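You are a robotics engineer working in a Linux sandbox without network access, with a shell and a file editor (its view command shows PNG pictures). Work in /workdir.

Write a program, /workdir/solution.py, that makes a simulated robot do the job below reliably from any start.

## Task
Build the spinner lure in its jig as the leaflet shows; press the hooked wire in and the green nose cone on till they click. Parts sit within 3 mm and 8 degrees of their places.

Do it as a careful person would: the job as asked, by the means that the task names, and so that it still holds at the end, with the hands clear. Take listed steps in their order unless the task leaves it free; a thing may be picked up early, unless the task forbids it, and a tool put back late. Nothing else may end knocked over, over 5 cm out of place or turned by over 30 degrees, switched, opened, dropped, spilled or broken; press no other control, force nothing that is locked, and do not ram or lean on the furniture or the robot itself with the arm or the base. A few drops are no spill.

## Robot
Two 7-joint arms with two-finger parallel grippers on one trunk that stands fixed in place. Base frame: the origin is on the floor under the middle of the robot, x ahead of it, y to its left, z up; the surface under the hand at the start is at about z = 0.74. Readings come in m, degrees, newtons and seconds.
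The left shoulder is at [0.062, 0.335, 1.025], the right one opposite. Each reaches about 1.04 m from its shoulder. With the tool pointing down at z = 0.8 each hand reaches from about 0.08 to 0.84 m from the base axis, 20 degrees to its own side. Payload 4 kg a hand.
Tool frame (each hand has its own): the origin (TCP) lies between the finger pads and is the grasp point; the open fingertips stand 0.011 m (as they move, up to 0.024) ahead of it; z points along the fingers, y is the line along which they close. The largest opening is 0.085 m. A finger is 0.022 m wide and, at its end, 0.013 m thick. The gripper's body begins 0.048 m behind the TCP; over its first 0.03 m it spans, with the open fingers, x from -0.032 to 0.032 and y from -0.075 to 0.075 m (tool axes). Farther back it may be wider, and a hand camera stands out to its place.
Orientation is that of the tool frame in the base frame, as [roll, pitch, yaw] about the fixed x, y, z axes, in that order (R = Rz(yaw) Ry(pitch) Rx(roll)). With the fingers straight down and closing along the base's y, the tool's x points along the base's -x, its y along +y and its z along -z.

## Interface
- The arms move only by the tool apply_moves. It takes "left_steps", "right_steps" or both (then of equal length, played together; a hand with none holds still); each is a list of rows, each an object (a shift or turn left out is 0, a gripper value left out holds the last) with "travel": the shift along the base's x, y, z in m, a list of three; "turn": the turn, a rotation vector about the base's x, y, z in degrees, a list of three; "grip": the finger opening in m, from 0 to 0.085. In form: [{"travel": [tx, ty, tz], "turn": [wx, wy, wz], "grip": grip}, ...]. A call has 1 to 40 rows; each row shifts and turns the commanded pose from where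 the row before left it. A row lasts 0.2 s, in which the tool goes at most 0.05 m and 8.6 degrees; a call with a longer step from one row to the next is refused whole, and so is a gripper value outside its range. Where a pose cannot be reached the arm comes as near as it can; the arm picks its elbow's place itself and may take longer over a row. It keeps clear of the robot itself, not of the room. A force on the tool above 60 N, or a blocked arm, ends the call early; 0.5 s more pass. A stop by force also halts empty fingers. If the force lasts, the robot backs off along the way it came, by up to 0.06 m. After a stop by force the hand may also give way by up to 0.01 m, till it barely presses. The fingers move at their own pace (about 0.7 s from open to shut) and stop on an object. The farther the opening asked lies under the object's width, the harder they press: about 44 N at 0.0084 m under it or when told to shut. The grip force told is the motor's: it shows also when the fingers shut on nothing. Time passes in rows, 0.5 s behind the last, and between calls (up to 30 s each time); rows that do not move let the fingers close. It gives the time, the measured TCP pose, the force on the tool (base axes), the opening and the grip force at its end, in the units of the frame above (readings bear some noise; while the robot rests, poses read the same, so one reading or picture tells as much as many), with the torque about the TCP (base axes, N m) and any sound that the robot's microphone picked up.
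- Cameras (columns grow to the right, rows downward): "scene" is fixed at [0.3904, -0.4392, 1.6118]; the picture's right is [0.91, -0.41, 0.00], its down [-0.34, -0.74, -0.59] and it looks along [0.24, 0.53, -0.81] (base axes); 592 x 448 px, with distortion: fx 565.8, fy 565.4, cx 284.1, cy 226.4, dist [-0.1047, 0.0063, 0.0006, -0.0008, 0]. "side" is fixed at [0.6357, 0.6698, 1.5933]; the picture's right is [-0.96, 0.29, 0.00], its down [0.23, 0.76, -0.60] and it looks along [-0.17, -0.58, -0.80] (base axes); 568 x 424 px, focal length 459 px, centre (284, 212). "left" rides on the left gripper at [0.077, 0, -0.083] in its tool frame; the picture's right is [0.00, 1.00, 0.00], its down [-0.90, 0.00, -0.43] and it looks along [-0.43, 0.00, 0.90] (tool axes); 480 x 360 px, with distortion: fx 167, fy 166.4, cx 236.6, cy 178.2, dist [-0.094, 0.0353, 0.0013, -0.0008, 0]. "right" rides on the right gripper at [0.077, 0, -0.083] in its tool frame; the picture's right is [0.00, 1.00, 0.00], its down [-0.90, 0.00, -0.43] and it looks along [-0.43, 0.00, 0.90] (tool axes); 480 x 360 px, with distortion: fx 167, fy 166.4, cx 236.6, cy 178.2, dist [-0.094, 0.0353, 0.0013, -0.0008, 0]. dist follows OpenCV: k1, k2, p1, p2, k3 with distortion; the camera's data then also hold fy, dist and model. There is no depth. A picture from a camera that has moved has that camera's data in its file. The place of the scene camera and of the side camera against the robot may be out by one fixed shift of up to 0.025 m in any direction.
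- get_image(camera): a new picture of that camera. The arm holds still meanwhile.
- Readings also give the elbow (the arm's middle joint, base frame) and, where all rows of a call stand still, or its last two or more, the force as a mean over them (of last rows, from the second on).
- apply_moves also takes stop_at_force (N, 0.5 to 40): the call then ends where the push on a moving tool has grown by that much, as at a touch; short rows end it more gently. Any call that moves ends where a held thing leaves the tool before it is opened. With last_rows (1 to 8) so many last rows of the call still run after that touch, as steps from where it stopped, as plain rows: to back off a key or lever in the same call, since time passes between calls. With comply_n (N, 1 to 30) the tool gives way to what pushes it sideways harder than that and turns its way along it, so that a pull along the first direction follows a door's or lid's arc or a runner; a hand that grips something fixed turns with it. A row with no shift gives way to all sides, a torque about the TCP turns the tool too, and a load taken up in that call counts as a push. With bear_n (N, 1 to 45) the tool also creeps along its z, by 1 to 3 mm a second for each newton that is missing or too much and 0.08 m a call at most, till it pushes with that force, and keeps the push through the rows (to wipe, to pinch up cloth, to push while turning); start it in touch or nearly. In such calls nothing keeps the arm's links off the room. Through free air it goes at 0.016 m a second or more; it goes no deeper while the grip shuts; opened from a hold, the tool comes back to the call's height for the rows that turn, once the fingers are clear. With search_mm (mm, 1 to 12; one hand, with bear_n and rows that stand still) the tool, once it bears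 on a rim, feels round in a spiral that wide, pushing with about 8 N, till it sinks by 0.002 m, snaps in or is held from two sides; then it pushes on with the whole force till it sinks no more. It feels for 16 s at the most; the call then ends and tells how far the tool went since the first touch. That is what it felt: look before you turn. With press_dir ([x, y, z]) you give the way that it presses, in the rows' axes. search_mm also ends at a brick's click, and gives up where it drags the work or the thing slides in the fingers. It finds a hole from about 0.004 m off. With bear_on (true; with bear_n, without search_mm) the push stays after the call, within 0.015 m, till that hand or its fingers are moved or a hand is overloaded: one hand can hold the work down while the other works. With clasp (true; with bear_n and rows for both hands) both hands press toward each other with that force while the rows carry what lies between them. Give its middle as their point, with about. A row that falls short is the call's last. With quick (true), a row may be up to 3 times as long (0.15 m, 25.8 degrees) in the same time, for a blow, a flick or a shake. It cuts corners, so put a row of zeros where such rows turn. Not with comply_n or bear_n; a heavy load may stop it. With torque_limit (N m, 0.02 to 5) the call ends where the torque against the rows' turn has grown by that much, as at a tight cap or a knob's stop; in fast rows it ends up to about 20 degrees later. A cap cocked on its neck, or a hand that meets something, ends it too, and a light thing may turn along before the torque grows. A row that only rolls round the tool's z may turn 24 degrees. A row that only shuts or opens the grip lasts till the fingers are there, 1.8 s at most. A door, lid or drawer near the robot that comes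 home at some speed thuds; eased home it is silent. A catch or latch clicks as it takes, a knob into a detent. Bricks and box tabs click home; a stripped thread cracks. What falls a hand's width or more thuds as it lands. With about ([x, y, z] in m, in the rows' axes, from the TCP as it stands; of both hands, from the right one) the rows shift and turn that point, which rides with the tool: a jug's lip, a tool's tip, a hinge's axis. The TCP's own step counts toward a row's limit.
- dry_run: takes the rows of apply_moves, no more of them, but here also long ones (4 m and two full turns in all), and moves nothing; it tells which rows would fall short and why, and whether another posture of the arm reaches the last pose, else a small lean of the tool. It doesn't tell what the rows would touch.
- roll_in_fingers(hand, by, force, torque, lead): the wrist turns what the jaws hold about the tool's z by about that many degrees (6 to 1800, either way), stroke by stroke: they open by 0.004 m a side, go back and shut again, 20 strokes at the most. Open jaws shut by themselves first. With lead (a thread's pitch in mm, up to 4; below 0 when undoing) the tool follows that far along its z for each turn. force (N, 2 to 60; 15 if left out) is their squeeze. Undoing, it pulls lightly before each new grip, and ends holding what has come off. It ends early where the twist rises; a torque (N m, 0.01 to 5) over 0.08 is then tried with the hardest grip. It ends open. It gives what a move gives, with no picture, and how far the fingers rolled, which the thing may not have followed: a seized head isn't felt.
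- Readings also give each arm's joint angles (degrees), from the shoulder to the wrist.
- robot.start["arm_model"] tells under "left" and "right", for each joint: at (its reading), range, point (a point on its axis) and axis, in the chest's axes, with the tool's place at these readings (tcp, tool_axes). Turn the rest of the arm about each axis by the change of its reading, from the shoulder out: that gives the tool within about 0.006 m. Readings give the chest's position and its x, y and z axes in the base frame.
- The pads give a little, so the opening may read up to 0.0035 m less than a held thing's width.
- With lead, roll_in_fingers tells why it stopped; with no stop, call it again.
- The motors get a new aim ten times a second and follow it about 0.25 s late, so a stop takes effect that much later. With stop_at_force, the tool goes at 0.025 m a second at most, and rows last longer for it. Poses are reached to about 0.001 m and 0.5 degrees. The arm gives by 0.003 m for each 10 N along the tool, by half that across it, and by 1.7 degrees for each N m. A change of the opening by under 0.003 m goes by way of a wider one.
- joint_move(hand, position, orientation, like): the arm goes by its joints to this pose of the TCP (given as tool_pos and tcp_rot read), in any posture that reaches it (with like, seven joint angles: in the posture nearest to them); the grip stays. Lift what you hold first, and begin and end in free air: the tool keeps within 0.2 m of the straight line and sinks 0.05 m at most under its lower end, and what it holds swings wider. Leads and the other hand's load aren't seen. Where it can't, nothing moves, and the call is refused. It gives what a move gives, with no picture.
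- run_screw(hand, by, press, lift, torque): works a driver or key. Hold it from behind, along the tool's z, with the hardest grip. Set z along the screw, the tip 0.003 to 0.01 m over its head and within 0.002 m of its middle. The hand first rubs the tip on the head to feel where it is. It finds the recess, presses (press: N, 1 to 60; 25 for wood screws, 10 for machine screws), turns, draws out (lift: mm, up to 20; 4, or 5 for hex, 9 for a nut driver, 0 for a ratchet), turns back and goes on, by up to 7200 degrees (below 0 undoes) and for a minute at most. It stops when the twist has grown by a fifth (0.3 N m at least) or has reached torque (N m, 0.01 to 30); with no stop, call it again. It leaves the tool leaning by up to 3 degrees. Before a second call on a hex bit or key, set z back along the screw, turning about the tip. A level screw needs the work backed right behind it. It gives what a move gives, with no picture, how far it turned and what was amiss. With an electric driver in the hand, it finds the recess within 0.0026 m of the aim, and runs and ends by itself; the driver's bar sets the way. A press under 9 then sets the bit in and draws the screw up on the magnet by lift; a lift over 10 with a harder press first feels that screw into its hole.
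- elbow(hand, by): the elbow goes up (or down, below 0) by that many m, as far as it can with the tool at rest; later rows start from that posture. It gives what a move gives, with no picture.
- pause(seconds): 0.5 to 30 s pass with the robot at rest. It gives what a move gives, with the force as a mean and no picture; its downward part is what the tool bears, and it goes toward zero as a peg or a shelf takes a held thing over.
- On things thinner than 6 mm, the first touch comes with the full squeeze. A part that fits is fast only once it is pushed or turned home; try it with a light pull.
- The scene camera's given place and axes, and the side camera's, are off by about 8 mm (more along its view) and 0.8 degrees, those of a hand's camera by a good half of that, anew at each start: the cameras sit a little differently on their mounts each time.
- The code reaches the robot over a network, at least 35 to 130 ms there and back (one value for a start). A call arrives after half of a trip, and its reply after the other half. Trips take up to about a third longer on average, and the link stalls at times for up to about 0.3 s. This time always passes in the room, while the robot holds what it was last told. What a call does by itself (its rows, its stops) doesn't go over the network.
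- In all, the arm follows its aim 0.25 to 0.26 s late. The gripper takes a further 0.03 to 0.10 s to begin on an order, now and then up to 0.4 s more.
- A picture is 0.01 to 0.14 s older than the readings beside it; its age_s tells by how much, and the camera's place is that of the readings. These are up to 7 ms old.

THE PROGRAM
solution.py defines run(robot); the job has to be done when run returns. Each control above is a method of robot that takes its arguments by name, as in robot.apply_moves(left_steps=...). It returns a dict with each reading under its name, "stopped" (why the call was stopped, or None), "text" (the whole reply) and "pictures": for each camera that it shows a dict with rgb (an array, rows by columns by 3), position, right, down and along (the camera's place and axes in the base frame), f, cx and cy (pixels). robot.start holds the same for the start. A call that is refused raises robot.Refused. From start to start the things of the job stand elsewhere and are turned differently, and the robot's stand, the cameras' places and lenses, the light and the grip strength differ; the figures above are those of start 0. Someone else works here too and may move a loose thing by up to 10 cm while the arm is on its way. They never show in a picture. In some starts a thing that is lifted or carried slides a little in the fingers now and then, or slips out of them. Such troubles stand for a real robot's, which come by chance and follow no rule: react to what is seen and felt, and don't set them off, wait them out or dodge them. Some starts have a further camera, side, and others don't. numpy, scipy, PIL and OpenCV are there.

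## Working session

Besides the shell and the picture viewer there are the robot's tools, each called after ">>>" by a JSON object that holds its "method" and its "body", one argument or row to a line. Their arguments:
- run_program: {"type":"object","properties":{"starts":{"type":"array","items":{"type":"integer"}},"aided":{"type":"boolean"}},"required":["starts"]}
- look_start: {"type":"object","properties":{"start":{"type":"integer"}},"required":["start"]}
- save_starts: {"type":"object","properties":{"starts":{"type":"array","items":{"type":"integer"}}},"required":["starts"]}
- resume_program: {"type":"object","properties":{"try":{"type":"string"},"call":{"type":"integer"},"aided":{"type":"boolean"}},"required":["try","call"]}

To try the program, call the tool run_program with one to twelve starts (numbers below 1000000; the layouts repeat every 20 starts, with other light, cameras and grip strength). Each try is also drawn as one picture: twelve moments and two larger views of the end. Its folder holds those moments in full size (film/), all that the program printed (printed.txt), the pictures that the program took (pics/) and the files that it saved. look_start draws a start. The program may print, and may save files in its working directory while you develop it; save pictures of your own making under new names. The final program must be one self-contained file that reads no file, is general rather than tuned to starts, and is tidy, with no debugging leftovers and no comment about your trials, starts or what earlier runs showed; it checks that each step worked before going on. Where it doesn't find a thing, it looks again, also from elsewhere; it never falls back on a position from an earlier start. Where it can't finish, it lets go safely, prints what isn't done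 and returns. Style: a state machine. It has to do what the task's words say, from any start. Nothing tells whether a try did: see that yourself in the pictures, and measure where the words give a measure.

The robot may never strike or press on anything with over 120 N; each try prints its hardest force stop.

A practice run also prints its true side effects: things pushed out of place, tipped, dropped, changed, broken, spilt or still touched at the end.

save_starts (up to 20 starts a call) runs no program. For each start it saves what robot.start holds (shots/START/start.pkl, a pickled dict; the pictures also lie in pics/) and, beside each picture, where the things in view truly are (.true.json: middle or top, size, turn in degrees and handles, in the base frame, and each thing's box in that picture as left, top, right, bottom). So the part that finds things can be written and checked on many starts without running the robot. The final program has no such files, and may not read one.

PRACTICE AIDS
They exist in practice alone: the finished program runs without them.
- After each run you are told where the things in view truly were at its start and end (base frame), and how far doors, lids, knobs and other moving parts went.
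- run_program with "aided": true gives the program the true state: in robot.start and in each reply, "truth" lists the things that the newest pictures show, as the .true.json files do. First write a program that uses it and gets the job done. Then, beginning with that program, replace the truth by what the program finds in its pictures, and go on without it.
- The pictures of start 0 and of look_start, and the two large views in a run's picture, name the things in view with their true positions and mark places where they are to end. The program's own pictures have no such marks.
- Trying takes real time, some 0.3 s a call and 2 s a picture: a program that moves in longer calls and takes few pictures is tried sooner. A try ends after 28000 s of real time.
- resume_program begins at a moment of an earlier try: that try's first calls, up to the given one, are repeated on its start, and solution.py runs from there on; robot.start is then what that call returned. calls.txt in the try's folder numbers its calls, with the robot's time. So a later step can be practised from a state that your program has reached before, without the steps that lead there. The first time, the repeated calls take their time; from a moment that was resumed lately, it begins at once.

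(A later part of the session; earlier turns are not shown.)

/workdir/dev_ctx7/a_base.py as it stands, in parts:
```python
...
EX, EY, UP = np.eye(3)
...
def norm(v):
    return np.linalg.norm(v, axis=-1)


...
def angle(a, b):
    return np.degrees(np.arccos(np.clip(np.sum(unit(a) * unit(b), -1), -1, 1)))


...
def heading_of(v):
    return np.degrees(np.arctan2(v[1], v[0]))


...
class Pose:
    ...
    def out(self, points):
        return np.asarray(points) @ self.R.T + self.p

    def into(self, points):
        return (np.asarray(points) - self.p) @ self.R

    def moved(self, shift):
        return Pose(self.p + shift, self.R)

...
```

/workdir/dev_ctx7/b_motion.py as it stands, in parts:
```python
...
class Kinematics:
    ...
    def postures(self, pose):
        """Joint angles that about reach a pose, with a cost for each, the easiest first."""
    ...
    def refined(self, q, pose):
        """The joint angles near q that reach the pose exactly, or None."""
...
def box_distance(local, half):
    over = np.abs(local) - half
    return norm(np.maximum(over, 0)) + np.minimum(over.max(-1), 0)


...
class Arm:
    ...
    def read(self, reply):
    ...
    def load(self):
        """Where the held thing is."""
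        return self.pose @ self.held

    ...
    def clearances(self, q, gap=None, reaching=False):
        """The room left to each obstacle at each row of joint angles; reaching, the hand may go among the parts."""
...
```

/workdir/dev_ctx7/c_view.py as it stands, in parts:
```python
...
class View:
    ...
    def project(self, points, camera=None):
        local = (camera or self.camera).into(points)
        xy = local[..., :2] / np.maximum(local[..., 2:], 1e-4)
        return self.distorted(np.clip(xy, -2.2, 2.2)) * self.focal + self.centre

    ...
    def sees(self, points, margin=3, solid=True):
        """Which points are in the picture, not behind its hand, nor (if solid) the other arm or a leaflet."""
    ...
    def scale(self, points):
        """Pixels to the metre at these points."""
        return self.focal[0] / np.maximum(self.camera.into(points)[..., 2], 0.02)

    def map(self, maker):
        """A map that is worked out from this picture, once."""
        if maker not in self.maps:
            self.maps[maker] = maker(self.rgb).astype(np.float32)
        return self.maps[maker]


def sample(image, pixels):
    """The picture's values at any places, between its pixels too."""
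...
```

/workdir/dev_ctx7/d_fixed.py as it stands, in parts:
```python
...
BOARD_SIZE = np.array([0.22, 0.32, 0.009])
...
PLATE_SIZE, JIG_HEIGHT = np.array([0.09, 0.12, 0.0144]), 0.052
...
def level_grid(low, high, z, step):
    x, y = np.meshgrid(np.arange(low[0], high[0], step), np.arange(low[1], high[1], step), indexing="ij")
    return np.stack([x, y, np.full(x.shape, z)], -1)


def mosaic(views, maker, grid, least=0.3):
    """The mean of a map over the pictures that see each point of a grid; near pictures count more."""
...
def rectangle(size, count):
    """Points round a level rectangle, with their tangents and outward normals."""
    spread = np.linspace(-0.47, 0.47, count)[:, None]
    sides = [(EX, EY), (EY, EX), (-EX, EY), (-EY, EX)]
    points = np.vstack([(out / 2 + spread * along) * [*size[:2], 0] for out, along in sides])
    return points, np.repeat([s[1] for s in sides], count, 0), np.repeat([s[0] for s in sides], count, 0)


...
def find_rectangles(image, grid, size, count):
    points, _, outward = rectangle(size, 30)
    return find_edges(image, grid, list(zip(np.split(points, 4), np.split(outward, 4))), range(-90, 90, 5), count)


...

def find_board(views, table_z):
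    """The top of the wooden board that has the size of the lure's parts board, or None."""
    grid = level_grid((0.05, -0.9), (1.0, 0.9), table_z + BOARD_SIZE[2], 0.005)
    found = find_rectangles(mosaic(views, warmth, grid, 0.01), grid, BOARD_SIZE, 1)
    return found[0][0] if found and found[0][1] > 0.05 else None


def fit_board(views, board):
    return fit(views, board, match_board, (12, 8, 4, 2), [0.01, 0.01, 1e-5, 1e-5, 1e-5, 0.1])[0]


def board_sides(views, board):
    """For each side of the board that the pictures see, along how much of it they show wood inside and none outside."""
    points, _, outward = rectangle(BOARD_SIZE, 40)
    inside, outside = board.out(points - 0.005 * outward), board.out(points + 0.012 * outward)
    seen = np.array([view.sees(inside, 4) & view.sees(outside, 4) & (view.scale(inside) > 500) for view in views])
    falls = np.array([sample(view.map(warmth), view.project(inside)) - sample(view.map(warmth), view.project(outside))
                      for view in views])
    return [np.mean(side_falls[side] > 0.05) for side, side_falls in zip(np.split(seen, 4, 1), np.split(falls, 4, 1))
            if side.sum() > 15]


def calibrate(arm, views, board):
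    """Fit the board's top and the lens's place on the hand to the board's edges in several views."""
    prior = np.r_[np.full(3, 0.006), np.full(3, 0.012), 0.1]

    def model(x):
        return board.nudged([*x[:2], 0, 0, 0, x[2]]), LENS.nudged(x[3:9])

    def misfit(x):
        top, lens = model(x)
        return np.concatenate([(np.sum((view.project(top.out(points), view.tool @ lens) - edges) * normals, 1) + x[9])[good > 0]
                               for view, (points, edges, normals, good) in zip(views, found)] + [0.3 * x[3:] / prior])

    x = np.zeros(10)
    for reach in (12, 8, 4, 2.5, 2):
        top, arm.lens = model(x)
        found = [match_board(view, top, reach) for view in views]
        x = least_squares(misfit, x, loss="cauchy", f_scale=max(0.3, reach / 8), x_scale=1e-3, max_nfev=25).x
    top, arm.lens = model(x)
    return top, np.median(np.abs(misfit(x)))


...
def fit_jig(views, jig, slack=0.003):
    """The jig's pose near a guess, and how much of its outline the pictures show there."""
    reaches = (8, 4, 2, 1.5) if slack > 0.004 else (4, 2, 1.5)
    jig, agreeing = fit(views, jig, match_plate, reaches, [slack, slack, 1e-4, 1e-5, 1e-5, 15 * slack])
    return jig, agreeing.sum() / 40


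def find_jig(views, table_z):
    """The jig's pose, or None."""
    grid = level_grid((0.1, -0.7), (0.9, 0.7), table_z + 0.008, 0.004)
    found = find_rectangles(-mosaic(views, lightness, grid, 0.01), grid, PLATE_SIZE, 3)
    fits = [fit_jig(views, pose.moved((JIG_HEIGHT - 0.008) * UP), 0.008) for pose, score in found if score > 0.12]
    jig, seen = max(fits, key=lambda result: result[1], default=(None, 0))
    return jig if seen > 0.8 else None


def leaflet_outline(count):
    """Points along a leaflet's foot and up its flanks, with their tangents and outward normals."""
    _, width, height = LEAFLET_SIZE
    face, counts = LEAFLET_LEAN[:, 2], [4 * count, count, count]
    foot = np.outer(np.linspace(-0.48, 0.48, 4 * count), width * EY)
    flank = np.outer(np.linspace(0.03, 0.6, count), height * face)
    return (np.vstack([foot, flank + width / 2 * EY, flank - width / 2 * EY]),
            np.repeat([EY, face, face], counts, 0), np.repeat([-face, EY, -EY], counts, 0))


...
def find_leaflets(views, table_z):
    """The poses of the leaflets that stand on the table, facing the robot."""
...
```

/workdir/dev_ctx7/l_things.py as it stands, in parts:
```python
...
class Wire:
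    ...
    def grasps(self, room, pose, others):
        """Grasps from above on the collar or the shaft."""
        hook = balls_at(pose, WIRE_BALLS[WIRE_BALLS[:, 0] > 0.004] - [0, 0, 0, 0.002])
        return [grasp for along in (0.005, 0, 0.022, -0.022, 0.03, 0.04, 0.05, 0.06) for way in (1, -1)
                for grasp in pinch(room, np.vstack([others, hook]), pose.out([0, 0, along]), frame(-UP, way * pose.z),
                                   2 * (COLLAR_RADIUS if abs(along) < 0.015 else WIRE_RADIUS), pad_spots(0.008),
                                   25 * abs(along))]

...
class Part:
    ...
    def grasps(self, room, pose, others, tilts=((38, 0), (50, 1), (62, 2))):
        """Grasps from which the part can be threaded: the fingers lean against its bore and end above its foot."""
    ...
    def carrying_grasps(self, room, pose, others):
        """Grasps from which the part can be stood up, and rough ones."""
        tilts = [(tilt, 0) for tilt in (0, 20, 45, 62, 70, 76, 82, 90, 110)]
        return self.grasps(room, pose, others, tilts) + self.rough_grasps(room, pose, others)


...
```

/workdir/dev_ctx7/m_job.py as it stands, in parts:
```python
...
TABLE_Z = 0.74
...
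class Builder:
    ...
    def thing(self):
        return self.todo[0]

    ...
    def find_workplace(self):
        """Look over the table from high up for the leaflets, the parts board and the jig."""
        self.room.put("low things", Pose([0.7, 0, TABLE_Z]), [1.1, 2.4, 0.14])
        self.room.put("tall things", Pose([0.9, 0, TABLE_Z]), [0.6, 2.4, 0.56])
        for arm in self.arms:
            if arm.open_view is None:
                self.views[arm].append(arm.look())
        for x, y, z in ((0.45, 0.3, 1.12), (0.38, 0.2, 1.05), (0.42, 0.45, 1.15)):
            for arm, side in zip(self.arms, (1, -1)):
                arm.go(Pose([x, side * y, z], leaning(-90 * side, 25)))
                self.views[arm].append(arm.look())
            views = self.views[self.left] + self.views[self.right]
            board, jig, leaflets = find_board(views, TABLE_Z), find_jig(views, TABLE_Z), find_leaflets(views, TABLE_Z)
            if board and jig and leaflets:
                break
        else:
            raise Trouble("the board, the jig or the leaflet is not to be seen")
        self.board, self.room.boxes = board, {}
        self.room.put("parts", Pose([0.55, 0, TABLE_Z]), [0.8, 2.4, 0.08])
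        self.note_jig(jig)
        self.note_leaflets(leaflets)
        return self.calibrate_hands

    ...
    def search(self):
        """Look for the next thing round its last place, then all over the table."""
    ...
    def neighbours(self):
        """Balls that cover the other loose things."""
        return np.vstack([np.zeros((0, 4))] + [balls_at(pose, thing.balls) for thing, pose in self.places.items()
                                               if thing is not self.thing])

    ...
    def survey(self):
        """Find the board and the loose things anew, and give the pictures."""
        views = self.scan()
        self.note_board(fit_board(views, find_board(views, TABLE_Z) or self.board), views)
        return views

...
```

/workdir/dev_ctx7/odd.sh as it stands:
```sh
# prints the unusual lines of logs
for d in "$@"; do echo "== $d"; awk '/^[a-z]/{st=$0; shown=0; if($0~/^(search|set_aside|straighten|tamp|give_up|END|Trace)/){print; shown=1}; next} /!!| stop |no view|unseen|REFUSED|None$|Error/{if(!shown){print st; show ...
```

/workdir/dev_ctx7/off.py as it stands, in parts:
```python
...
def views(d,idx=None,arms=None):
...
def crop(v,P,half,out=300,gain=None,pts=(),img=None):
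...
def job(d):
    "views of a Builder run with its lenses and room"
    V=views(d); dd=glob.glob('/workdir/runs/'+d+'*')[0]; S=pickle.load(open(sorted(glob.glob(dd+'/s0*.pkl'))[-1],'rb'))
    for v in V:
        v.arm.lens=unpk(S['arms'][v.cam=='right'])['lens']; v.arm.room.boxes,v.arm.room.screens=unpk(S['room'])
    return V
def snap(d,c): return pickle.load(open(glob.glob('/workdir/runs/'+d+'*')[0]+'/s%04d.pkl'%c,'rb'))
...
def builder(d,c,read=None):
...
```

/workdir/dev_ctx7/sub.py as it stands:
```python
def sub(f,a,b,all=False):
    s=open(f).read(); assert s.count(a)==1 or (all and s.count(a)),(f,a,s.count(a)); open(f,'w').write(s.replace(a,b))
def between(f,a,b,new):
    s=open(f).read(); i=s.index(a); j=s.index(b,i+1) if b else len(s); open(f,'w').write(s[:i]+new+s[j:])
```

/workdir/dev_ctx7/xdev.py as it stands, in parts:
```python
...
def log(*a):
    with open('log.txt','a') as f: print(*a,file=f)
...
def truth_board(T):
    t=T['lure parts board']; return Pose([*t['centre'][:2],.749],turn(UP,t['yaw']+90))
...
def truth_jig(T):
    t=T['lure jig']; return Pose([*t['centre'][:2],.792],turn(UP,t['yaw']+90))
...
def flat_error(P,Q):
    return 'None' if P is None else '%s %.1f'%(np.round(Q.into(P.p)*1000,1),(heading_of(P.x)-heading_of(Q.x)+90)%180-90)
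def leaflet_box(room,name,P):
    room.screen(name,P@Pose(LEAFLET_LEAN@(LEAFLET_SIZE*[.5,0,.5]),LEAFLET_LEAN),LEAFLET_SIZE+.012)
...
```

View /tmp/m.png

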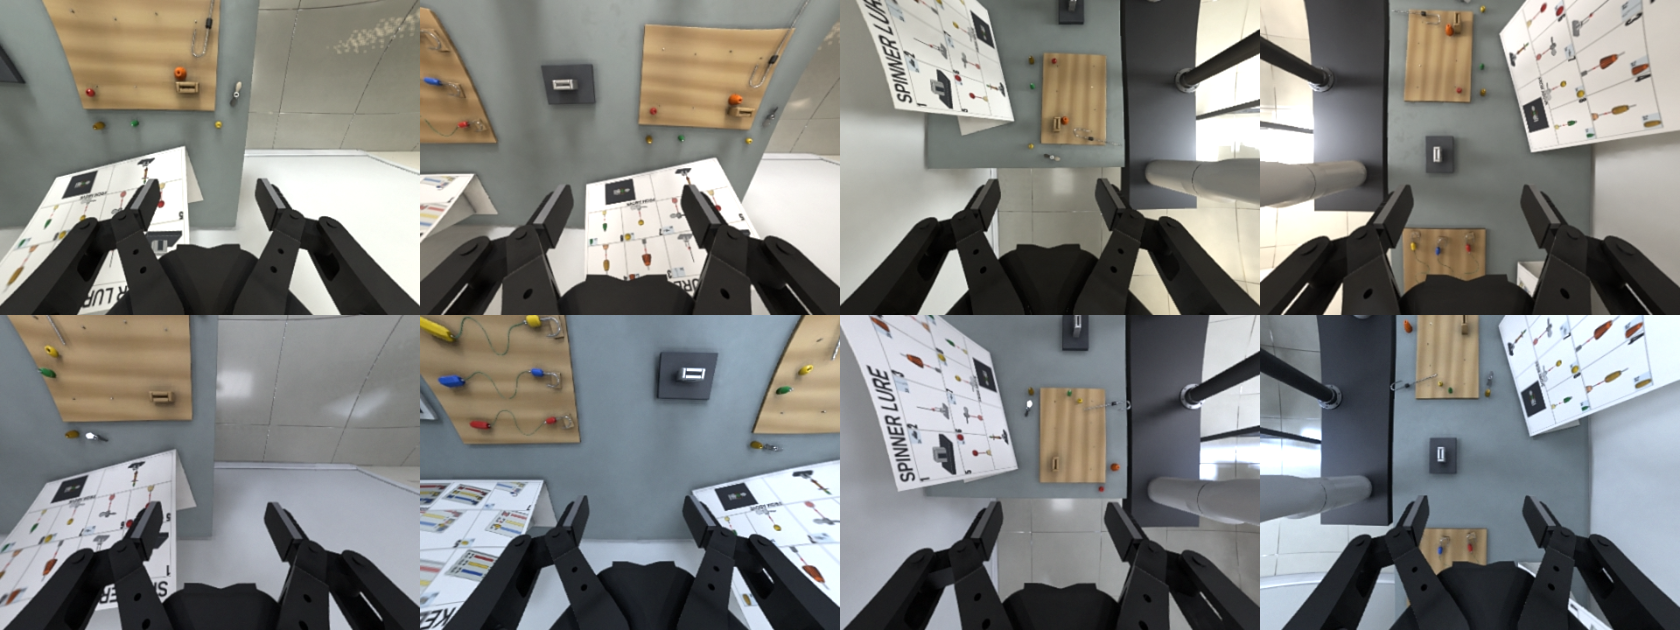

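```bash
cd /workdir/dev; cat > /tmp/a7.py <<'E'
exec(open('/workdir/dev/off.py').read())
def sides(views,board):
    points, _, outward = rectangle(BOARD_SIZE, 40)
    inside, outside = board.out(points - 0.015 * outward), board.out(points + 0.02 * outward)
    seen = np.array([view.sees(inside, 4) & view.sees(outside, 4) for view in views])
    falls = np.array([sample(view.map(warmth), view.project(inside)) - sample(view.map(warmth), view.project(outside)) for view in views])
    return min(np.sum((f>.05)&s)/(s.sum()+5) for s,f in zip(np.split(seen, 4, 1), np.split(falls, 4, 1)))
def top(views,jig):
    rim=rectangle([.016,.042],8)[0]; plate=rectangle([.07,.1],8)[0]+(PLATE_SIZE[2]-JIG_HEIGHT)*UP
    return [float(np.percentile(sample(v.map(lightness),v.project(jig.out(rim))),75)-np.median(sample(v.map(lightness),v.project(jig.out(plate))))) for v in views if v.sees(jig.p[None])[0]]
for d in sorted(glob.glob('/workdir/runs/02[0-9]_start*'))[::1]:
    d=os.path.basename(d)
    if not os.path.exists('/workdir/runs/'+d+'/s0000.pkl'): continue
    V=views(d,range(4)); T=V[-1].truth
    if len(V)<4 or 'lure jig' not in T: continue
    L=find_leaflets(V,.74)
    for v in V:
        for i,l in enumerate(L): leaflet_box(v.arm.room,'l%d'%i,l)
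    grid = level_grid((0.05, -0.9), (1.0, 0.9), .749, 0.005)
    B=find_rectangles(mosaic(V, warmth, grid, 0.01), grid, BOARD_SIZE, 3)
    s=' '.join('%s%.2f/%.2f'%('*'*int(norm(p.p-truth_board(T).p)<.03),c,sides(V,p)) for p,c in B)
    grid = level_grid((0.1, -0.7), (0.9, 0.7), .748, 0.004)
    F=find_rectangles(-mosaic(V, lightness, grid, 0.01), grid, PLATE_SIZE, 3); t=''
    for p,c in F:
        j,seen=fit_jig(V,p.moved((JIG_HEIGHT - 0.008) * UP), 0.008)
        t+=' %s%.2f/%.1f/%.1f'%('*'*int(norm(j.p-truth_jig(T).p)<.03),c,seen,np.mean(top(V,j) or [0]))
    print(d[:3],d[9:],len(L),s,'|',t)
E
python3 /tmp/a7.py
```

```text
020 20 1 *0.14/0.89 0.04/0.19 0.01/0.00 |  *0.23/3.5/0.9 0.21/0.6/0.0 0.15/0.4/0.1
020 44 2 *0.13/0.93 0.04/0.00 0.01/0.00 |  *0.24/2.2/0.9 0.19/0.8/0.2 0.19/0.1/-0.0
020 45 1 *0.14/0.96 0.04/0.00 0.01/0.00 |  *0.29/2.1/0.9 0.19/0.2/0.2 0.15/0.2/0.1
020 47 1 *0.12/0.94 0.05/0.00 0.01/0.00 |  *0.27/2.6/0.9 0.17/0.1/0.4 0.17/0.1/-0.0
020 48 1 *0.12/0.81 0.03/0.00 0.01/0.00 |  *0.26/2.9/1.0 0.22/0.1/0.3 0.17/0.2/-0.0
020 49 3 *0.10/0.86 0.02/0.00 0.01/0.00 |  *0.24/2.5/1.1 0.20/0.1/-0.0 0.16/0.9/-0.0
021 51 2 *0.11/0.94 0.03/0.00 0.01/0.00 |  *0.36/3.5/1.0 0.15/0.1/0.1 0.15/0.1/-0.1
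021 52 1 *0.13/0.96 0.00/0.00 0.00/0.00 |  *0.31/2.8/1.0 0.19/0.1/-0.1 0.17/0.2/-0.0
021 54 1 *0.13/0.88 0.01/0.00 0.01/0.00 |  *0.32/2.5/0.8 0.18/0.1/0.4 0.17/0.2/-0.1
021 55 1 *0.11/0.91 0.01/0.00 0.00/0.00 |  *0.34/1.3/0.9 0.26/0.2/0.0 0.23/0.1/0.3
021 58 2 *0.12/0.92 0.04/0.00 0.02/0.00 |  *0.25/2.6/0.9 0.19/0.1/0.2 0.18/0.2/-0.0
021 65 2 *0.13/0.96 0.02/0.10 0.01/0.00 |  *0.30/2.0/0.7 0.23/0.3/-0.1 0.20/0.2/0.7
021 68 1 *0.10/0.80 0.02/0.20 0.01/0.00 |  *0.26/3.2/1.0 0.18/0.2/0.2 0.16/0.2/0.0
024 51 2 *0.12/0.94 0.03/0.00 0.01/0.00 |  *0.36/3.5/0.9 0.15/0.1/0.1 0.15/0.1/-0.1
024 70 1 *0.08/0.73 0.03/0.00 0.01/0.00 |  *0.33/1.2/0.8 0.17/0.1/0.3 0.16/0.1/-0.0
024 73 2 *0.13/0.95 0.03/0.11 0.01/0.00 |  *0.21/1.5/0.9 0.19/0.6/0.1 0.13/0.1/-0.2
024 76 1 *0.11/0.87 0.04/0.00 0.03/0.00 |  *0.22/3.1/0.9 0.18/0.2/-0.2 0.16/0.2/0.0
024 77 2 *0.12/0.93 0.05/0.00 0.01/0.00 |  *0.34/2.8/0.9 0.20/0.7/0.0 0.19/0.1/-0.0
024 79 1 *0.10/0.85 0.04/0.00 0.02/0.00 |  *0.32/4.0/1.0 0.17/0.1/0.0 0.16/0.2/0.3
025 20 1 *0.14/0.88 0.04/0.19 0.01/0.00 |  *0.23/3.6/0.9 0.21/0.5/0.0 0.15/0.4/0.0
025 51 2 *0.11/0.94 0.03/0.00 0.01/0.00 |  *0.36/3.3/1.0 0.15/0.1/0.1 0.15/0.2/-0.1
025 70 1 *0.08/0.73 0.03/0.00 0.01/0.00 |  *0.33/1.2/0.8 0.17/0.1/0.3 0.16/0.1/-0.0
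025 80 1 *0.13/0.88 0.05/0.44 0.01/0.00 |  *0.27/3.9/0.9 0.19/1.0/-0.1 0.17/0.3/0.1
025 81 2 *0.12/0.94 0.02/0.06 0.01/0.00 |  *0.27/2.6/0.9 0.19/0.5/0.2 0.18/0.1/-0.1
025 82 2 *0.11/0.96 0.02/0.00 0.00/0.00 |  *0.36/1.8/0.8 0.18/0.1/0.1 0.17/0.2/0.1
026 20 1 *0.14/0.88 0.04/0.19 0.01/0.00 |  *0.23/3.5/0.9 0.22/0.6/0.0 0.15/0.3/0.1
026 51 2 *0.11/0.94 0.03/0.00 0.01/0.00 |  *0.36/3.5/1.0 0.15/0.1/0.1 0.15/0.1/-0.1
026 70 1 *0.08/0.73 0.03/0.00 0.01/0.00 |  *0.33/1.2/0.8 0.18/0.1/0.3 0.17/0.2/-0.0
026 83 1 *0.12/0.93 0.05/0.25 0.01/0.00 |  *0.25/1.6/0.8 0.19/0.1/-0.0 0.15/0.4/0.1
026 84 2 *0.13/0.95 0.04/0.00 0.00/0.00 |  *0.24/2.8/0.8 0.21/0.2/-0.1 0.20/1.0/0.3
026 85 1 *0.10/0.73 0.02/0.00 0.01/0.00 |  *0.23/2.8/0.8 0.18/0.2/0.0 0.17/0.2/0.0
026 86 1 *0.13/0.93 0.05/0.21 0.02/0.00 |  *0.27/2.4/0.9 0.20/0.1/0.2 0.18/0.1/0.1
026 87 1 *0.12/0.94 0.04/0.00 0.01/0.00 |  *0.29/3.3/0.9 0.21/0.2/-0.1 0.18/0.1/0.4
027 51 2 *0.11/0.94 0.03/0.00 0.01/0.00 |  *0.37/3.5/1.0 0.16/0.2/0.0 0.15/0.1/0.1
027 85 1 *0.10/0.73 0.02/0.00 0.01/0.00 |  *0.23/3.1/0.8 0.18/0.1/0.1 0.16/0.2/0.0
027 88 1 *0.12/0.84 0.05/0.00 0.01/0.00 |  *0.36/4.7/0.9 0.22/0.3/-0.2 0.16/0.6/0.1
027 89 2 *0.10/0.90 0.01/0.00 0.00/0.00 |  *0.29/3.5/1.0 0.15/0.2/-0.1 0.14/0.2/0.0
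027 90 2 *0.13/0.88 0.05/0.37 0.02/0.00 |  *0.21/2.3/0.9 0.20/0.1/-0.0 0.17/0.2/0.5
027 91 2 *0.11/0.94 0.03/0.00 0.01/0.00 |  *0.20/1.8/0.9 0.16/0.2/0.1 0.16/0.2/-0.0
028 100 2 *0.08/0.75 0.05/0.54 0.01/0.00 |  *0.26/3.1/1.0 0.21/0.3/0.4 0.19/0.5/0.1
028 85 1 *0.10/0.73 0.01/0.00 0.01/0.00 |  *0.24/3.4/0.8 0.19/0.1/-0.1 0.17/0.1/0.0
028 92 2 *0.12/0.96 0.02/0.00 0.01/0.00 |  0.25/0.3/-0.1 0.19/0.0/0.0 0.18/0.2/-0.5
028 93 4 *0.13/0.96 0.03/0.00 0.02/0.20 |  *0.22/2.1/0.9 0.21/0.6/-0.0 0.17/0.2/-0.1
028 94 2 *0.10/0.86 0.05/0.00 0.01/0.00 |  *0.29/2.3/0.9 0.17/0.2/0.0 0.15/0.1/0.3
028 95 2 *0.13/0.94 0.01/0.00 0.01/0.00 |  *0.29/2.8/0.9 0.17/0.2/0.0 0.16/0.1/-0.1
028 96 2 0.09/0.00 *0.06/0.76 0.02/0.00 |  0.30/0.2/-0.1 *0.23/2.2/1.0 0.15/0.1/-0.7
028 97 2 *0.12/0.92 0.05/0.40 0.01/0.00 |  *0.37/3.6/0.9 0.23/0.2/-0.0 0.22/1.3/-0.2
028 98 1 *0.14/0.90 0.05/0.47 0.02/0.00 |  *0.24/2.5/1.0 0.24/0.3/-0.0 0.21/0.1/0.4
028 99 2 *0.10/0.87 0.02/0.00 0.01/0.00 |  *0.34/2.7/0.8 0.19/0.2/0.0 0.16/0.1/0.0
```

```bash
cd /workdir/dev; cat > /tmp/e.py <<'E'
exec(open('/workdir/dev/sub.py').read())
between('d_fixed.py','def find_board(','def fit_board','''def find_board(views, jig, table_z):
    """The top of the parts board, which lies to the left of the jig, or None."""
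    grid = level_grid((0.05, jig.p[1] - 0.05), (1.0, 0.9), table_z + BOARD_SIZE[2], 0.005)
    found = [(min(board_sides(views, pose, 0.015, 0.02, 0), default=0), pose)
             for pose, _ in find_rectangles(mosaic(views, warmth, grid, 0.01), grid, BOARD_SIZE, 3)]
    plain, board = max(found, key=lambda result: result[0], default=(0, None))
    return board if plain > 0.5 else None


''')
between('d_fixed.py','def board_sides(','def calibrate','''def board_sides(views, board, within=0.005, without=0.012, least_scale=500):
    """For each side of the board that the pictures see, along how much of it they show wood inside and none outside."""
    points, _, outward = rectangle(BOARD_SIZE, 40)
    inside, outside = board.out(points - within * outward), board.out(points + without * outward)
    seen = np.array([view.sees(inside, 4) & view.sees(outside, 4) & (view.scale(inside) > least_scale) for view in views])
    falls = np.array([sample(view.map(warmth), view.project(inside)) - sample(view.map(warmth), view.project(outside))
                      for view in views])
    return [np.mean(side_falls[side] > 0.05) for side, side_falls in zip(np.split(seen, 4, 1), np.split(falls, 4, 1))
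            if side.sum() > 15]


''')
between('d_fixed.py','def find_jig(','def leaflet_outline','''def light_top(views, jig):
    """How much lighter the pictures show the rim of the jig's slot than its plate."""
    rim, plate = rectangle([0.016, 0.042], 8)[0], rectangle([0.07, 0.1], 8)[0] + (PLATE_SIZE[2] - JIG_HEIGHT) * UP
    return np.mean([np.percentile(sample(view.map(lightness), view.project(jig.out(rim))), 75)
                    - np.median(sample(view.map(lightness), view.project(jig.out(plate))))
                    for view in views if view.sees(jig.p[None])[0]] or [0])


def find_jig(views, table_z):
    """The jig's pose, or None."""
    grid = level_grid((0.1, -0.7), (0.9, 0.7), table_z + 0.008, 0.004)
    found = find_rectangles(-mosaic(views, lightness, grid, 0.01), grid, PLATE_SIZE, 12)
    fits = [fit_jig(views, pose.moved((JIG_HEIGHT - 0.008) * UP), 0.008) for pose, score in found if score > 0.08]
    return max((found for found in fits if found[1] > 0.8 and light_top(views, found[0]) > 0.5),
               key=lambda found: found[1], default=[None])[0]


''')
sub('m_job.py','''            board, jig, leaflets = find_board(views, TABLE_Z), find_jig(views, TABLE_Z), find_leaflets(views, TABLE_Z)
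            if board and jig and leaflets:
''','''            leaflets, jig = find_leaflets(views, TABLE_Z), find_jig(views, TABLE_Z)
            board = jig and find_board(views, jig, TABLE_Z)
            if board and leaflets:
''')
sub('m_job.py','find_board(views, TABLE_Z) or self.board','find_board(views, self.jig, TABLE_Z) or self.board')
E
python3 /tmp/e.py; cat > /tmp/a7.py <<'E'
exec(open('/workdir/dev/off.py').read())
for d in sorted(glob.glob('/workdir/runs/0[12][0-9]_start*'))[::1]:
    d=os.path.basename(d)
    if not os.path.exists('/workdir/runs/'+d+'/s0000.pkl'): continue
    V=views(d,range(4)); T=V[-1].truth
    if len(V)<4 or 'lure jig' not in T: continue
    grid = level_grid((0.1, -0.7), (0.9, 0.7), .748, 0.004); t0=time.time()
    F=find_rectangles(-mosaic(V, lightness, grid, 0.01), grid, PLATE_SIZE, 12); t=''
    for k,(p,c) in enumerate(F):
        j,seen=fit_jig(V,p.moved((JIG_HEIGHT - 0.008) * UP), 0.008); lt=light_top(V,j); true=norm(j.p-truth_jig(T).p)<.03
        if true and (k or seen<1.3 or lt<.75) or not true and seen>.6 and lt>.3: t+=' %s%d:%.2f/%.1f/%.1f'%('*'*int(true),k,c,seen,lt)
    j=find_jig(V,.74); b=j and find_board(V,j,.74)
    bad= j is None or b is None or norm(j.p-truth_jig(T).p)>.02 or norm(b.p-truth_board(T).p)>.02
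    if t or bad: print(d[:3],d[9:],t,'BAD'*int(bad),flat_error(j,truth_jig(T)),flat_error(b,truth_board(T)),'%.1f'%(time.time()-t0))
E
python3 /tmp/a7.py
```

```text
Still running in the background as job /tmp/bash_jobs.1000/60f2ef0f8ac7 (pid 8732).
```

```bash
cd /workdir/runs; cat /tmp/bash_jobs.1000/60f2ef0f8ac7/stdout; grep -n -A22 "^locate:nose cone" 028_start97/log.txt | sed 's/ cpu[0-9]*//' | cut -c1-150 | head -40; grep -n -A12 "^locate:propeller" 028_start100/log.txt | cut -c1-150 | head -24; cat ../dev/f_parts.py | sed -n 95,140p
```

```text
139:locate:nose cone c466 p90 t832
140-  at [-0.2 -0.1 -0.5] tilt 0/0 yaw 0 pick
141-pick:nose cone c472 p92 t842
142-  grasp l cost 0.1 open 31/15 head -112 tilt 38 [-5.3  0.  17.3]
143-  gap 15.0 [0.2 0.9 0.2]
144-thread:nose cone c484 p93 t857
145-  shaft 3 [0.6 0.8 0. ] dir 0.3 tilt 0.0 roll 0
146-  load(3) [-0.9 -1.9  0.9] tilt 0/0 yaw -1 moved [ 1.7  0.8 -0.1] [-1. -0.  1.] gap 15.0
147-    felt [ 509.8 -303.8  933.3] [-0.6 -0.8  0.1] ('stopped in row 1 (left hand): it sank and bears again, or is held from two sides; the commanded
148-press_cone:nose cone c503 p96 t883
149-    l  snap short 8.5 F [-1.5  1.8  9.9] load [ 509.9 -304.1  932.1] 
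150-  pressed True [ 509.9 -304.   932. ] 22.6
151-check:nose cone c517 p96 t896
152-  seated [-0.3 -0.4  0.3] tilt 0/0 yaw -25 skew -9.0 true -74.0 [ 1.1 -0.8  1.8]
153-check_blades:nose cone c519 p98 t896
154-  seated [ 0.7 -0.4  0.6] yaw -1 tilt 0/0 skew 0.1 true -89.0 [1.2 0.2 0.6]
155-  TRUE [0.51, -0.302, 0.935] -74.0 0 jig [0.51, -0.315] -90.0
156-next_thing:nose cone c523 p100 t900
157-finish: c524 p100 t905
158-END t911 calls 525 pics 100 {'get_image': (100, 60), 'joint_move': (183, 278), 'apply_moves': (242, 244)}
85:locate:propeller c317 p60 t590 cpu61
86-  at [-0.1 -0.8  0. ] yaw -0 tilt 0/0 pick
87-pick:propeller c326 p62 t600 cpu62
88-set_aside:propeller c326 p62 t600 cpu63
89-  !! the fingers have no way to the propeller
90-recover:propeller c327 p62 t605 cpu63
91:locate:propeller c327 p62 t605 cpu63
92-  at [-0.  -1.8  0. ] yaw -1 tilt 0/0 pick
93-pick:propeller c332 p64 t612 cpu65
94-set_aside:propeller c332 p64 t612 cpu65
95-  !! the fingers have no way to the propeller
96-recover:propeller c333 p64 t617 cpu65
97:locate:propeller c333 p64 t617 cpu65
98-  at [-0.6 -0.4  0. ] yaw 0 tilt 0/0 pick
99-pick:propeller c338 p66 t624 cpu67
100-set_aside:propeller c338 p66 t624 cpu67
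101-  !! the fingers have no way to the propeller
102-recover:propeller c339 p66 t629 cpu67
103:locate:propeller c339 p66 t629 cpu67
104-  at [-0.1 -0.3  0. ] yaw -1 tilt 0/0 pick
105-pick:propeller c344 p68 t636 cpu69
106-set_aside:propeller c344 p68 t636 cpu69
107-  !! the fingers have no way to the propeller
108-give_up:propeller c345 p68 t641 cpu70
    for spread in (0.08, 0.025, 0):
        cost, middles, shares = judged(axes)
        best = cost.argmin()
        axes = unit(axes[best] + spread * np.vstack([np.zeros(3), NUDGES]))
    pose, share = Pose(middles[best], swing(guess.z, axes[0]) @ guess.R), shares[best]
    plain, middles, shares = judged(likeliest[None])
    if plain[0] < cost[best] + 2.5 or angle(pose.z, likeliest) < 12:
        pose, share = Pose(middles[0], swing(guess.z, likeliest) @ guess.R), shares[0]
    return pose, share * len(found) / max(len(found), sum(view.sees(pose.p[None], 8)[0] for view in views))


def find_round(views, part, ground):
    """The places where the part may lie, each with a measure of how well it fits, the best first."""
    grid = ground.grid(0.015)
    spots = blur(mosaic(views, part.coloured, grid), 3)
    results = []
    for row, column in summits(spots, 8, 4):
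        if spots[row, column] > 0.1:
            pose, share = fit_round(views, part, Pose(grid[row, column]), 0.015)
            if share and -0.002 < pose.p[2] - ground.table_z - 0.005 < 0.03:
                results.append((pose, share))
    return sorted(results, key=lambda result: -result[1])


def pale_on_green(rgb):
    return rgb[..., 0] / (rgb[..., 1] + 10)


def fit_eye(views, pose, half):
    """A cone's pose with x in the plane of its eye, from the pictures that look along the cone."""
    above = [view for view in views if angle(view.camera.p - pose.p, pose.z) < 28 and view.sees(pose.p[None], 0)[0]]
    if not above:
        return pose
    ring = np.array([0.003 * bearing(0, slant) + (half + 0.003) * UP for slant in np.linspace(-90, 90, 9)])
    points, weights = np.vstack([ring, ring + 0.002 * EY, ring - 0.002 * EY]), np.repeat([1, -0.5, -0.5], len(ring))
    places = pose.out(level_grid((-0.0012, -0.0012), (0.0013, 0.0013), 0, 0.0003).reshape(-1, 3))

    def score(axes):
        spots = placed(points, places, axes[None])
        return sum(view.scale(pose.p) ** 3 * sample(view.map(pale_on_green), view.project(spots)) @ weights
                   for view in above).max()

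    turns = [pose.R @ turn(UP, heading) for heading in range(-90, 90)]
    return Pose(pose.p, turns[ndimage.gaussian_filter1d([score(axes) for axes in turns], 8, mode="wrap").argmax()])
```

```bash
cd /workdir/runs; sed -n '485,521p' 028_start97/calls.txt | cut -c1-170; cd ../dev; cat > /tmp/a8.py <<'E'
exec(open('/workdir/dev/off.py').read())
V=[v for v in job('028_start97') if v.i>=92]
for v in V: print(v.i,v.cam,v.tag,v.truth['nose cone'],v.read['left_tcp_rot'],v.read['left_finger_gap'])
for c in (484,503,517):
    S=snap('028_start97',c); print(c,S['read']['left_tool_pos'],S['read']['left_tcp_rot'],S['truth']['nose cone']['yaw'],S['truth']['nose cone']['centre'])
cv2.imwrite('/tmp/m.png',np.vstack([np.hstack([crop(v,v.truth['nose cone']['centre'],.028,300) for v in V[i:i+4]]) for i in (0,4)])[...,::-1])
E
python3 /tmp/a8.py | cut -c1-260; cat /tmp/bash_jobs.1000/60f2ef0f8ac7/stdout
```

```text
485 860.2 s joint_move
486 861.4 s joint_move
487 863.2 s joint_move
488 864.2 s joint_move
489 865.2 s apply_moves
490 866.0 s apply_moves
491 866.8 s apply_moves
492 867.6 s apply_moves
493 870.6 s joint_move
494 870.7 s get_image
495 874.5 s joint_move
496 874.6 s get_image
497 874.7 s get_image
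498 875.8 s apply_moves
499 876.6 s apply_moves
500 877.4 s apply_moves
501 878.2 s apply_moves
502 882.5 s apply_moves
503 883.3 s apply_moves
504 884.1 s apply_moves
505 885.0 s apply_moves
506 885.8 s apply_moves
507 886.6 s apply_moves
508 887.4 s apply_moves
509 888.2 s apply_moves
510 889.0 s apply_moves
511 889.9 s apply_moves
512 890.7 s apply_moves
513 891.5 s apply_moves
514 892.3 s apply_moves
515 893.3 s apply_moves
516 894.8 s apply_moves
517 895.9 s apply_moves
518 896.0 s get_image
519 896.1 s get_image
520 897.5 s apply_moves
521 900.1 s joint_move
92 left pick:nose cone {'name': 'nose cone', 'centre': [0.652, 0.092, 0.763], 'size': [0.015, 0.015, 0.027], 'yaw': -112.0, 'tilt': 0, 'foot_top_z': [0.749, 0.776]} [179.8, -37.9, -111.9] 0.0307
93 right thread:nose cone {'name': 'nose cone', 'centre': [0.51, -0.301, 0.959], 'size': [0.015, 0.015, 0.027], 'yaw': -90.0, 'tilt': 0, 'foot_top_z': [0.946, 0.973]} [179.7, -37.8, -90.0] 0.015
94 right thread:nose cone {'name': 'nose cone', 'centre': [0.51, -0.301, 0.959], 'size': [0.015, 0.015, 0.027], 'yaw': -90.0, 'tilt': 0, 'foot_top_z': [0.946, 0.973]} [179.7, -37.8, -90.0] 0.015
95 left thread:nose cone {'name': 'nose cone', 'centre': [0.51, -0.301, 0.959], 'size': [0.015, 0.015, 0.027], 'yaw': -90.0, 'tilt': 0, 'foot_top_z': [0.946, 0.973]} [179.7, -37.8, -90.0] 0.015
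96 right check:nose cone {'name': 'nose cone', 'centre': [0.51, -0.302, 0.935], 'size': [0.015, 0.015, 0.027], 'yaw': -74.0, 'tilt': 0, 'foot_top_z': [0.921, 0.948]} [-180.0, -38.8, -88.8] 0.0311
97 left check:nose cone {'name': 'nose cone', 'centre': [0.51, -0.302, 0.935], 'size': [0.015, 0.015, 0.027], 'yaw': -74.0, 'tilt': 0, 'foot_top_z': [0.921, 0.948]} [-180.0, -38.8, -88.8] 0.0311
98 left check_blades:nose cone {'name': 'nose cone', 'centre': [0.51, -0.302, 0.935], 'size': [0.015, 0.015, 0.027], 'yaw': -74.0, 'tilt': 0, 'foot_top_z': [0.921, 0.948]} [179.9, -17.4, -79.8] 0.0849
99 right check_blades:nose cone {'name': 'nose cone', 'centre': [0.51, -0.302, 0.935], 'size': [0.015, 0.015, 0.027], 'yaw': -74.0, 'tilt': 0, 'foot_top_z': [0.921, 0.948]} [179.9, -17.4, -79.8] 0.0849
484 [0.6533, 0.0994, 0.8377] [179.9, -37.9, -112.0] -112.0 [0.651, 0.093, 0.824]
503 [0.5104, -0.2946, 0.9495] [-180.0, -38.6, -88.8] -74.0 [0.511, -0.301, 0.936]
517 [0.5087, -0.2288, 0.9894] [-180.0, -38.8, -88.8] -74.0 [0.51, -0.302, 0.935]
```

View /tmp/m.png

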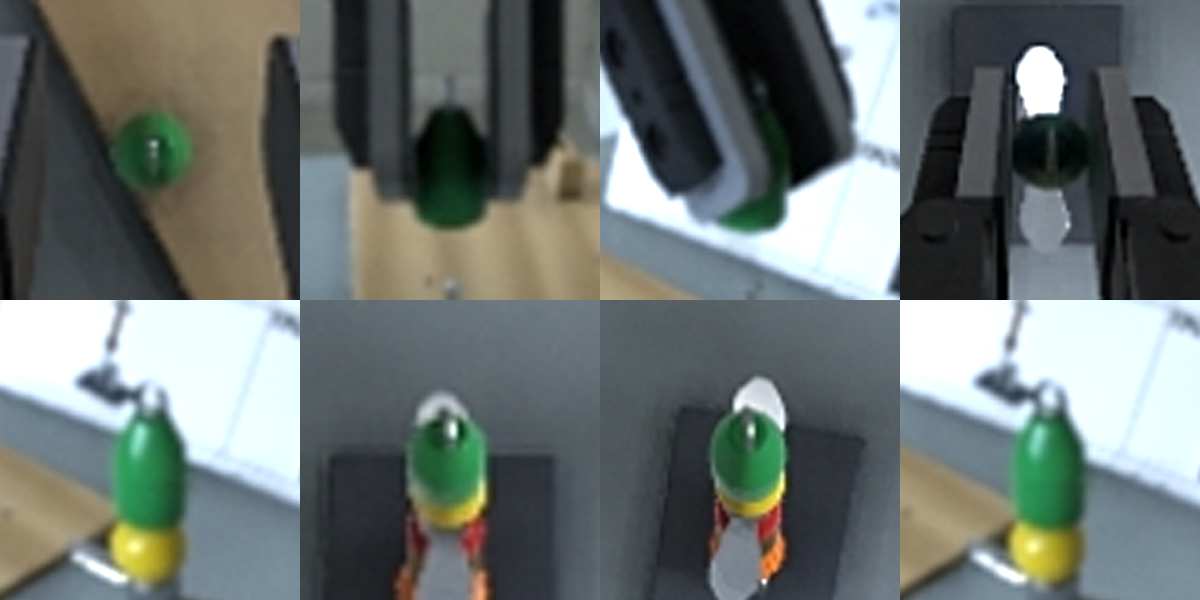

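```bash
cd /workdir/dev; cat > /tmp/a9.py <<'E'
import glob,re,pickle
for d in sorted(glob.glob('/workdir/runs/02[0-9]_start*')):
    try: L=open(d+'/log.txt').read()
    except: continue
    i=L.rfind('thread:nose cone')
    if i<0 or 'press_cone' not in L[i:]: continue
    S=L[i:]; ld=re.findall(r'load\(\d\) (\[.*?\]) tilt (\S+) yaw (\S+) moved (\[.*?\])',S)[-1]; c=int(re.search(r'press_cone:nose cone c(\d+)',S).group(1))
    T=pickle.load(open(d+'/s%04d.pkl'%c,'rb'))['truth']; m=re.search(r'TRUE \[.*?\] (\S+) \S+ jig \[.*?\] (\S+)',S)
    if not m: continue
    w=lambda a:(a+90)%180-90
    print(d[14:17],d[23:],*ld,'before press',w(T['nose cone']['yaw']-T['lure jig']['yaw']),'end',w(float(m.group(1))-float(m.group(2))),re.search(r'pressed \S+ \[.*?\] (\S+)',S).group(1))
E
python3 /tmp/a9.py; cat /tmp/bash_jobs.1000/60f2ef0f8ac7/stdout
```

```text
020 20 [-0.2  0.8 -0.6] 0/0 -1 [ 0.1 -0.1 -0.5] before press 1.0 end 1.0 28.4
020 44 [ 1.1  0.4 -1. ] 0/0 3 [-0.8 -0.6  0.9] before press -3.0 end -2.0 31.8
020 45 [-0.6 -0.3  0.1] 0/0 0 [-0.6  0.1 -0.5] before press 0.0 end 1.0 36.5
020 47 [ 0.3  0.1 -0.7] 0/0 2 [-0.1 -0.3  0.2] before press -1.0 end -1.0 25.7
020 49 [ 0.6 -0.3  1.2] 0/0 3 [ 0.4  0.3 -1.7] before press -3.0 end -3.0 33.4
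021 52 [-0.1 -0.3  0.6] 0/0 -0 [-0.3 -0.1 -0.9] before press 0.0 end 0.0 40.1
021 54 [ 0.8  0.3 -0.2] 0/1 -2 [-0.7 -0.4 -0.5] before press 2.0 end 2.0 39.0
021 55 [ 0.8 -0.1 -0.1] 0/0 -3 [-0.2 -0.5  0.2] before press 2.0 end 2.0 37.9
021 58 [ 0.6 -0.   0.3] 0/0 2 [ 0.2 -0.   0. ] before press -2.0 end -3.0 35.8
021 65 [ 0.3  1.2 -0.1] 0/0 0 [-0.5 -0.3 -0.2] before press 0.0 end -1.0 39.3
021 68 [-0.2  0.3 -0.5] 0/0 0 [-0.   0.1  0.2] before press 0.0 end 0.0 25.6
022 20 [-0.2  0.3 -0. ] 0/0 -1 [-0.2 -0.1 -0.5] before press 1.0 end 1.0 27.7
024 51 [ 0.6 -0.   0.1] 0/0 -4 [-0.3 -0.2 -1.1] before press 3.0 end 2.0 27.3
024 73 [ 0.1  0.6 -0.4] 0/0 -0 [ 0.2 -0.2 -0.6] before press 0.0 end 0.0 36.6
024 76 [0.3 0.5 0.4] 0/0 -2 [-0.1 -0.  -0.7] before press 2.0 end 2.0 36.7
024 77 [ 0.8 -0.1  0.5] 0/1 0 [ 0.2 -0.1 -1.1] before press 0.0 end 0.0 21.1
024 79 [0.5 0.  0.5] 0/0 -3 [-0.  -0.1 -0.3] before press 3.0 end 3.0 43.4
025 80 [ 0.2  0.  -0.4] 0/0 -0 [-0.5  0.1 -0.8] before press 1.0 end 1.0 23.7
025 81 [0.2 0.8 0.1] 0/0 -2 [-0.9 -0.2 -0.4] before press 1.0 end 2.0 31.2
025 82 [0.4 0.5 0.1] 0/0 0 [-0.  -0.5 -0.4] before press -1.0 end -1.0 33.0
026 20 [-0.1  0.3 -0.1] 0/0 0 [-0.3  0.  -0.1] before press 1.0 end 1.0 27.4
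026 70 [0.8 0.4 0.1] 0/1 -3 [-0.4 -0.3 -1.6] before press 2.0 end 1.0 44.4
026 83 [-0.3 -0.1 -0.1] 0/0 -1 [-0.1 -0.4 -0.3] before press 1.0 end 1.0 24.0
026 84 [-0.  0. -1.] 0/0 -2 [ 0. -0.  0.] before press 3.0 end 3.0 35.8
026 86 [ 0.6  0.4 -0.4] 0/0 1 [-0.2 -0.2  0.1] before press -1.0 end -1.0 19.3
026 87 [-0.1  0.   1.3] 0/0 -2 [ 0.4 -0.1 -1.3] before press 1.0 end 1.0 29.6
027 51 [0.4 0.8 0.4] 0/1 -0 [ 0.4 -0.2 -0.9] before press 1.0 end 1.0 27.6
027 88 [-0.6  0.7  0.8] 0/0 2 [-0.1  0.3 -0.7] before press -1.0 end -1.0 29.2
027 90 [1.1 1.2 0.3] 0/0 1 [ 0.2 -0.4 -0.4] before press 0.0 end 1.0 34.1
027 91 [-0.4  0.  -0.4] 0/1 -3 [-0.1  0.4 -0.3] before press 3.0 end 4.0 24.9
028 85 [-0.  -0.9 -0.7] 0/0 -2 [ 0.4 -0.4 -0.4] before press 2.0 end 2.0 24.7
028 93 [ 0.3  1.1 -0.2] 0/0 4 [-0.2 -0.9  0.3] before press -4.0 end -5.0 23.7
028 94 [-0.1  0.7 -0. ] 0/1 0 [ 0.2 -0.2 -0.6] before press 0.0 end 0.0 21.6
028 95 [-0.1  0.7  0.3] 0/0 1 [ 0.5 -0.1  0.2] before press -1.0 end -1.0 35.6
028 97 [-0.9 -1.9  0.9] 0/0 -1 [ 1.7  0.8 -0.1] before press 16.0 end 16.0 22.6
028 98 [-0.1  0.2  0.3] 0/0 3 [ 0.1  0.2 -0.2] before press -3.0 end -3.0 40.3
028 99 [1.4 0.2 0.8] 0/0 2 [ 0.4 -0.9 -0.6] before press -2.0 end -3.0 27.3
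```

```bash
cd /workdir/dev; cat > /tmp/a10.py <<'E'
exec(open('/workdir/dev/off.py').read())
b,T=builder('028_start100',326); P=b.places[b.thing]; print(P.p,P.x,P.z)
for n,(p,h) in b.room.boxes.items(): print(n,p.p,'%.0f'%heading_of(p.x),h,'dist %.3f'%box_distance(p.into(P.p),h))
for t,p in b.places.items(): print(t.name,p.p)
for name,G in (('grasps',b.thing.grasps(b.room,P,b.neighbours())),('carry',b.thing.carrying_grasps(b.room,P,b.neighbours()))):
    print(name,len(G))
    for g in sorted(G,key=lambda g:g.cost)[:6]:
        o,c=b.left.kin.postures(g.above); q=b.left.kin.refined(o[0],g.above) if len(o) else None
        print(' %.1f'%g.cost,'head %.0f tilt %.0f'%(heading_of(g.pose.x),angle(g.pose.z,-UP)),len(o),None if q is None else np.round(b.left.clearances(q,g.opening)[0]*1000))
V=[v for v in job('028_start100') if v.i in (2,7,8,60,61,62)]
cv2.imwrite('/tmp/m.png',np.vstack([np.hstack([v.rgb.astype(np.uint8) for v in V[i:i+3]]) for i in (0,3)])[...,::-1])
print(T.get('lure leaflet'))
E
python3 /tmp/a10.py; head -3 ../runs/028_start100/log.txt | cut -c1-200; head -2 ../runs/026_start20/log.txt | cut -c1-200; cat /tmp/bash_jobs.1000/60f2ef0f8ac7/stdout
```

```text
[0.5769 0.4252 0.747 ] [0.9214 0.3886 0.    ] [-0.  0.  1.]
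parts [0.55 0.   0.74] 0 [0.4  1.2  0.04] dist -0.033
plate [ 0.5105 -0.1155  0.7472] 0 [0.0445 0.0595 0.0067] dist 0.481
block [ 0.5105 -0.1155  0.766 ] 0 [0.015 0.03  0.026] dist 0.513
leaflet 0 [ 0.9162 -0.0563  0.8325] 13 [0.091 0.216 0.156] dist 0.337
leaflet 1 [0.7437 0.3933 0.8325] -2 [0.091 0.216 0.156] dist 0.017
board [0.5201 0.2452 0.7445] -0 [0.1105 0.1605 0.005 ] dist 0.020
holder [0.5752 0.3501 0.766 ] -0 [0.0135 0.026  0.018 ] dist 0.049
hook [ 0.5105 -0.1105  0.821 ] -90 [0.022 0.014 0.03 ] dist 0.518
shaft [ 0.5104 -0.1025  0.891 ] -90 [0.01 0.01 0.04] dist 0.531
propeller [0.5769 0.4252 0.747 ]
yellow bead [0.5411 0.0577 0.747 ]
grasps 2
 131.0 head -67 tilt 50 33 [621. 289.  59.  19. 459. 486. 331.   6.  49.  36. 488. 494.]
 142.1 head -67 tilt 62 30 [627. 294.  44.   4. 461. 488. 333.   6.  48.  38. 491. 497.]
carry 14
 92.1 head 23 tilt 14 39 [604. 274.  50.  10. 454. 479. 294.  -1.  50.  42. 475. 479.]
 92.1 head -157 tilt 14 37 [619. 287.  49.   9. 454. 478. 294.  13.  49.  42. 475. 479.]
 129.5 head 23 tilt 0 37 [596. 269.  50.  10. 435. 461. 273. -11.  43.  37. 458. 463.]
 129.5 head -157 tilt 0 35 [602. 274.  50.  10. 435. 461. 273.   9.  43.  37. 458. 454.]
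 140.1 head -67 tilt 62 30 [627. 294.  44.   4. 461. 488. 333.   6.  48.  38. 491. 497.]
 143.5 head 113 tilt 0 39 [597. 269.  54.  14. 442. 462. 288.   7.  46.  42. 454. 454.]
{'name': 'lure leaflet', 'centre': [0.865, -0.067, 0.873], 'size': [0.42, 0.193, 0.265], 'yaw': -77.0, 'tilt': 0, 'foot_top_z': [0.74, 1.005]}
find_workplace:hooked wire c0 p0 t0 cpu1
  board [-5.  0.  0.] 0.0 jig [-6.5  2.  -0. ] -0.1 leaflets [array([ 0.91, -0.05,  0.83]), array([0.75, 0.4 , 0.83])]
calibrate_hands:hooked wire c6 p4 t18 cpu8
find_workplace:hooked wire c0 p0 t0 cpu1
  board [-0.  0.  0.] 0.0 jig [-1.3 -2.1  0. ] -0.4 leaflets [array([ 0.92, -0.06,  0.83])]
```

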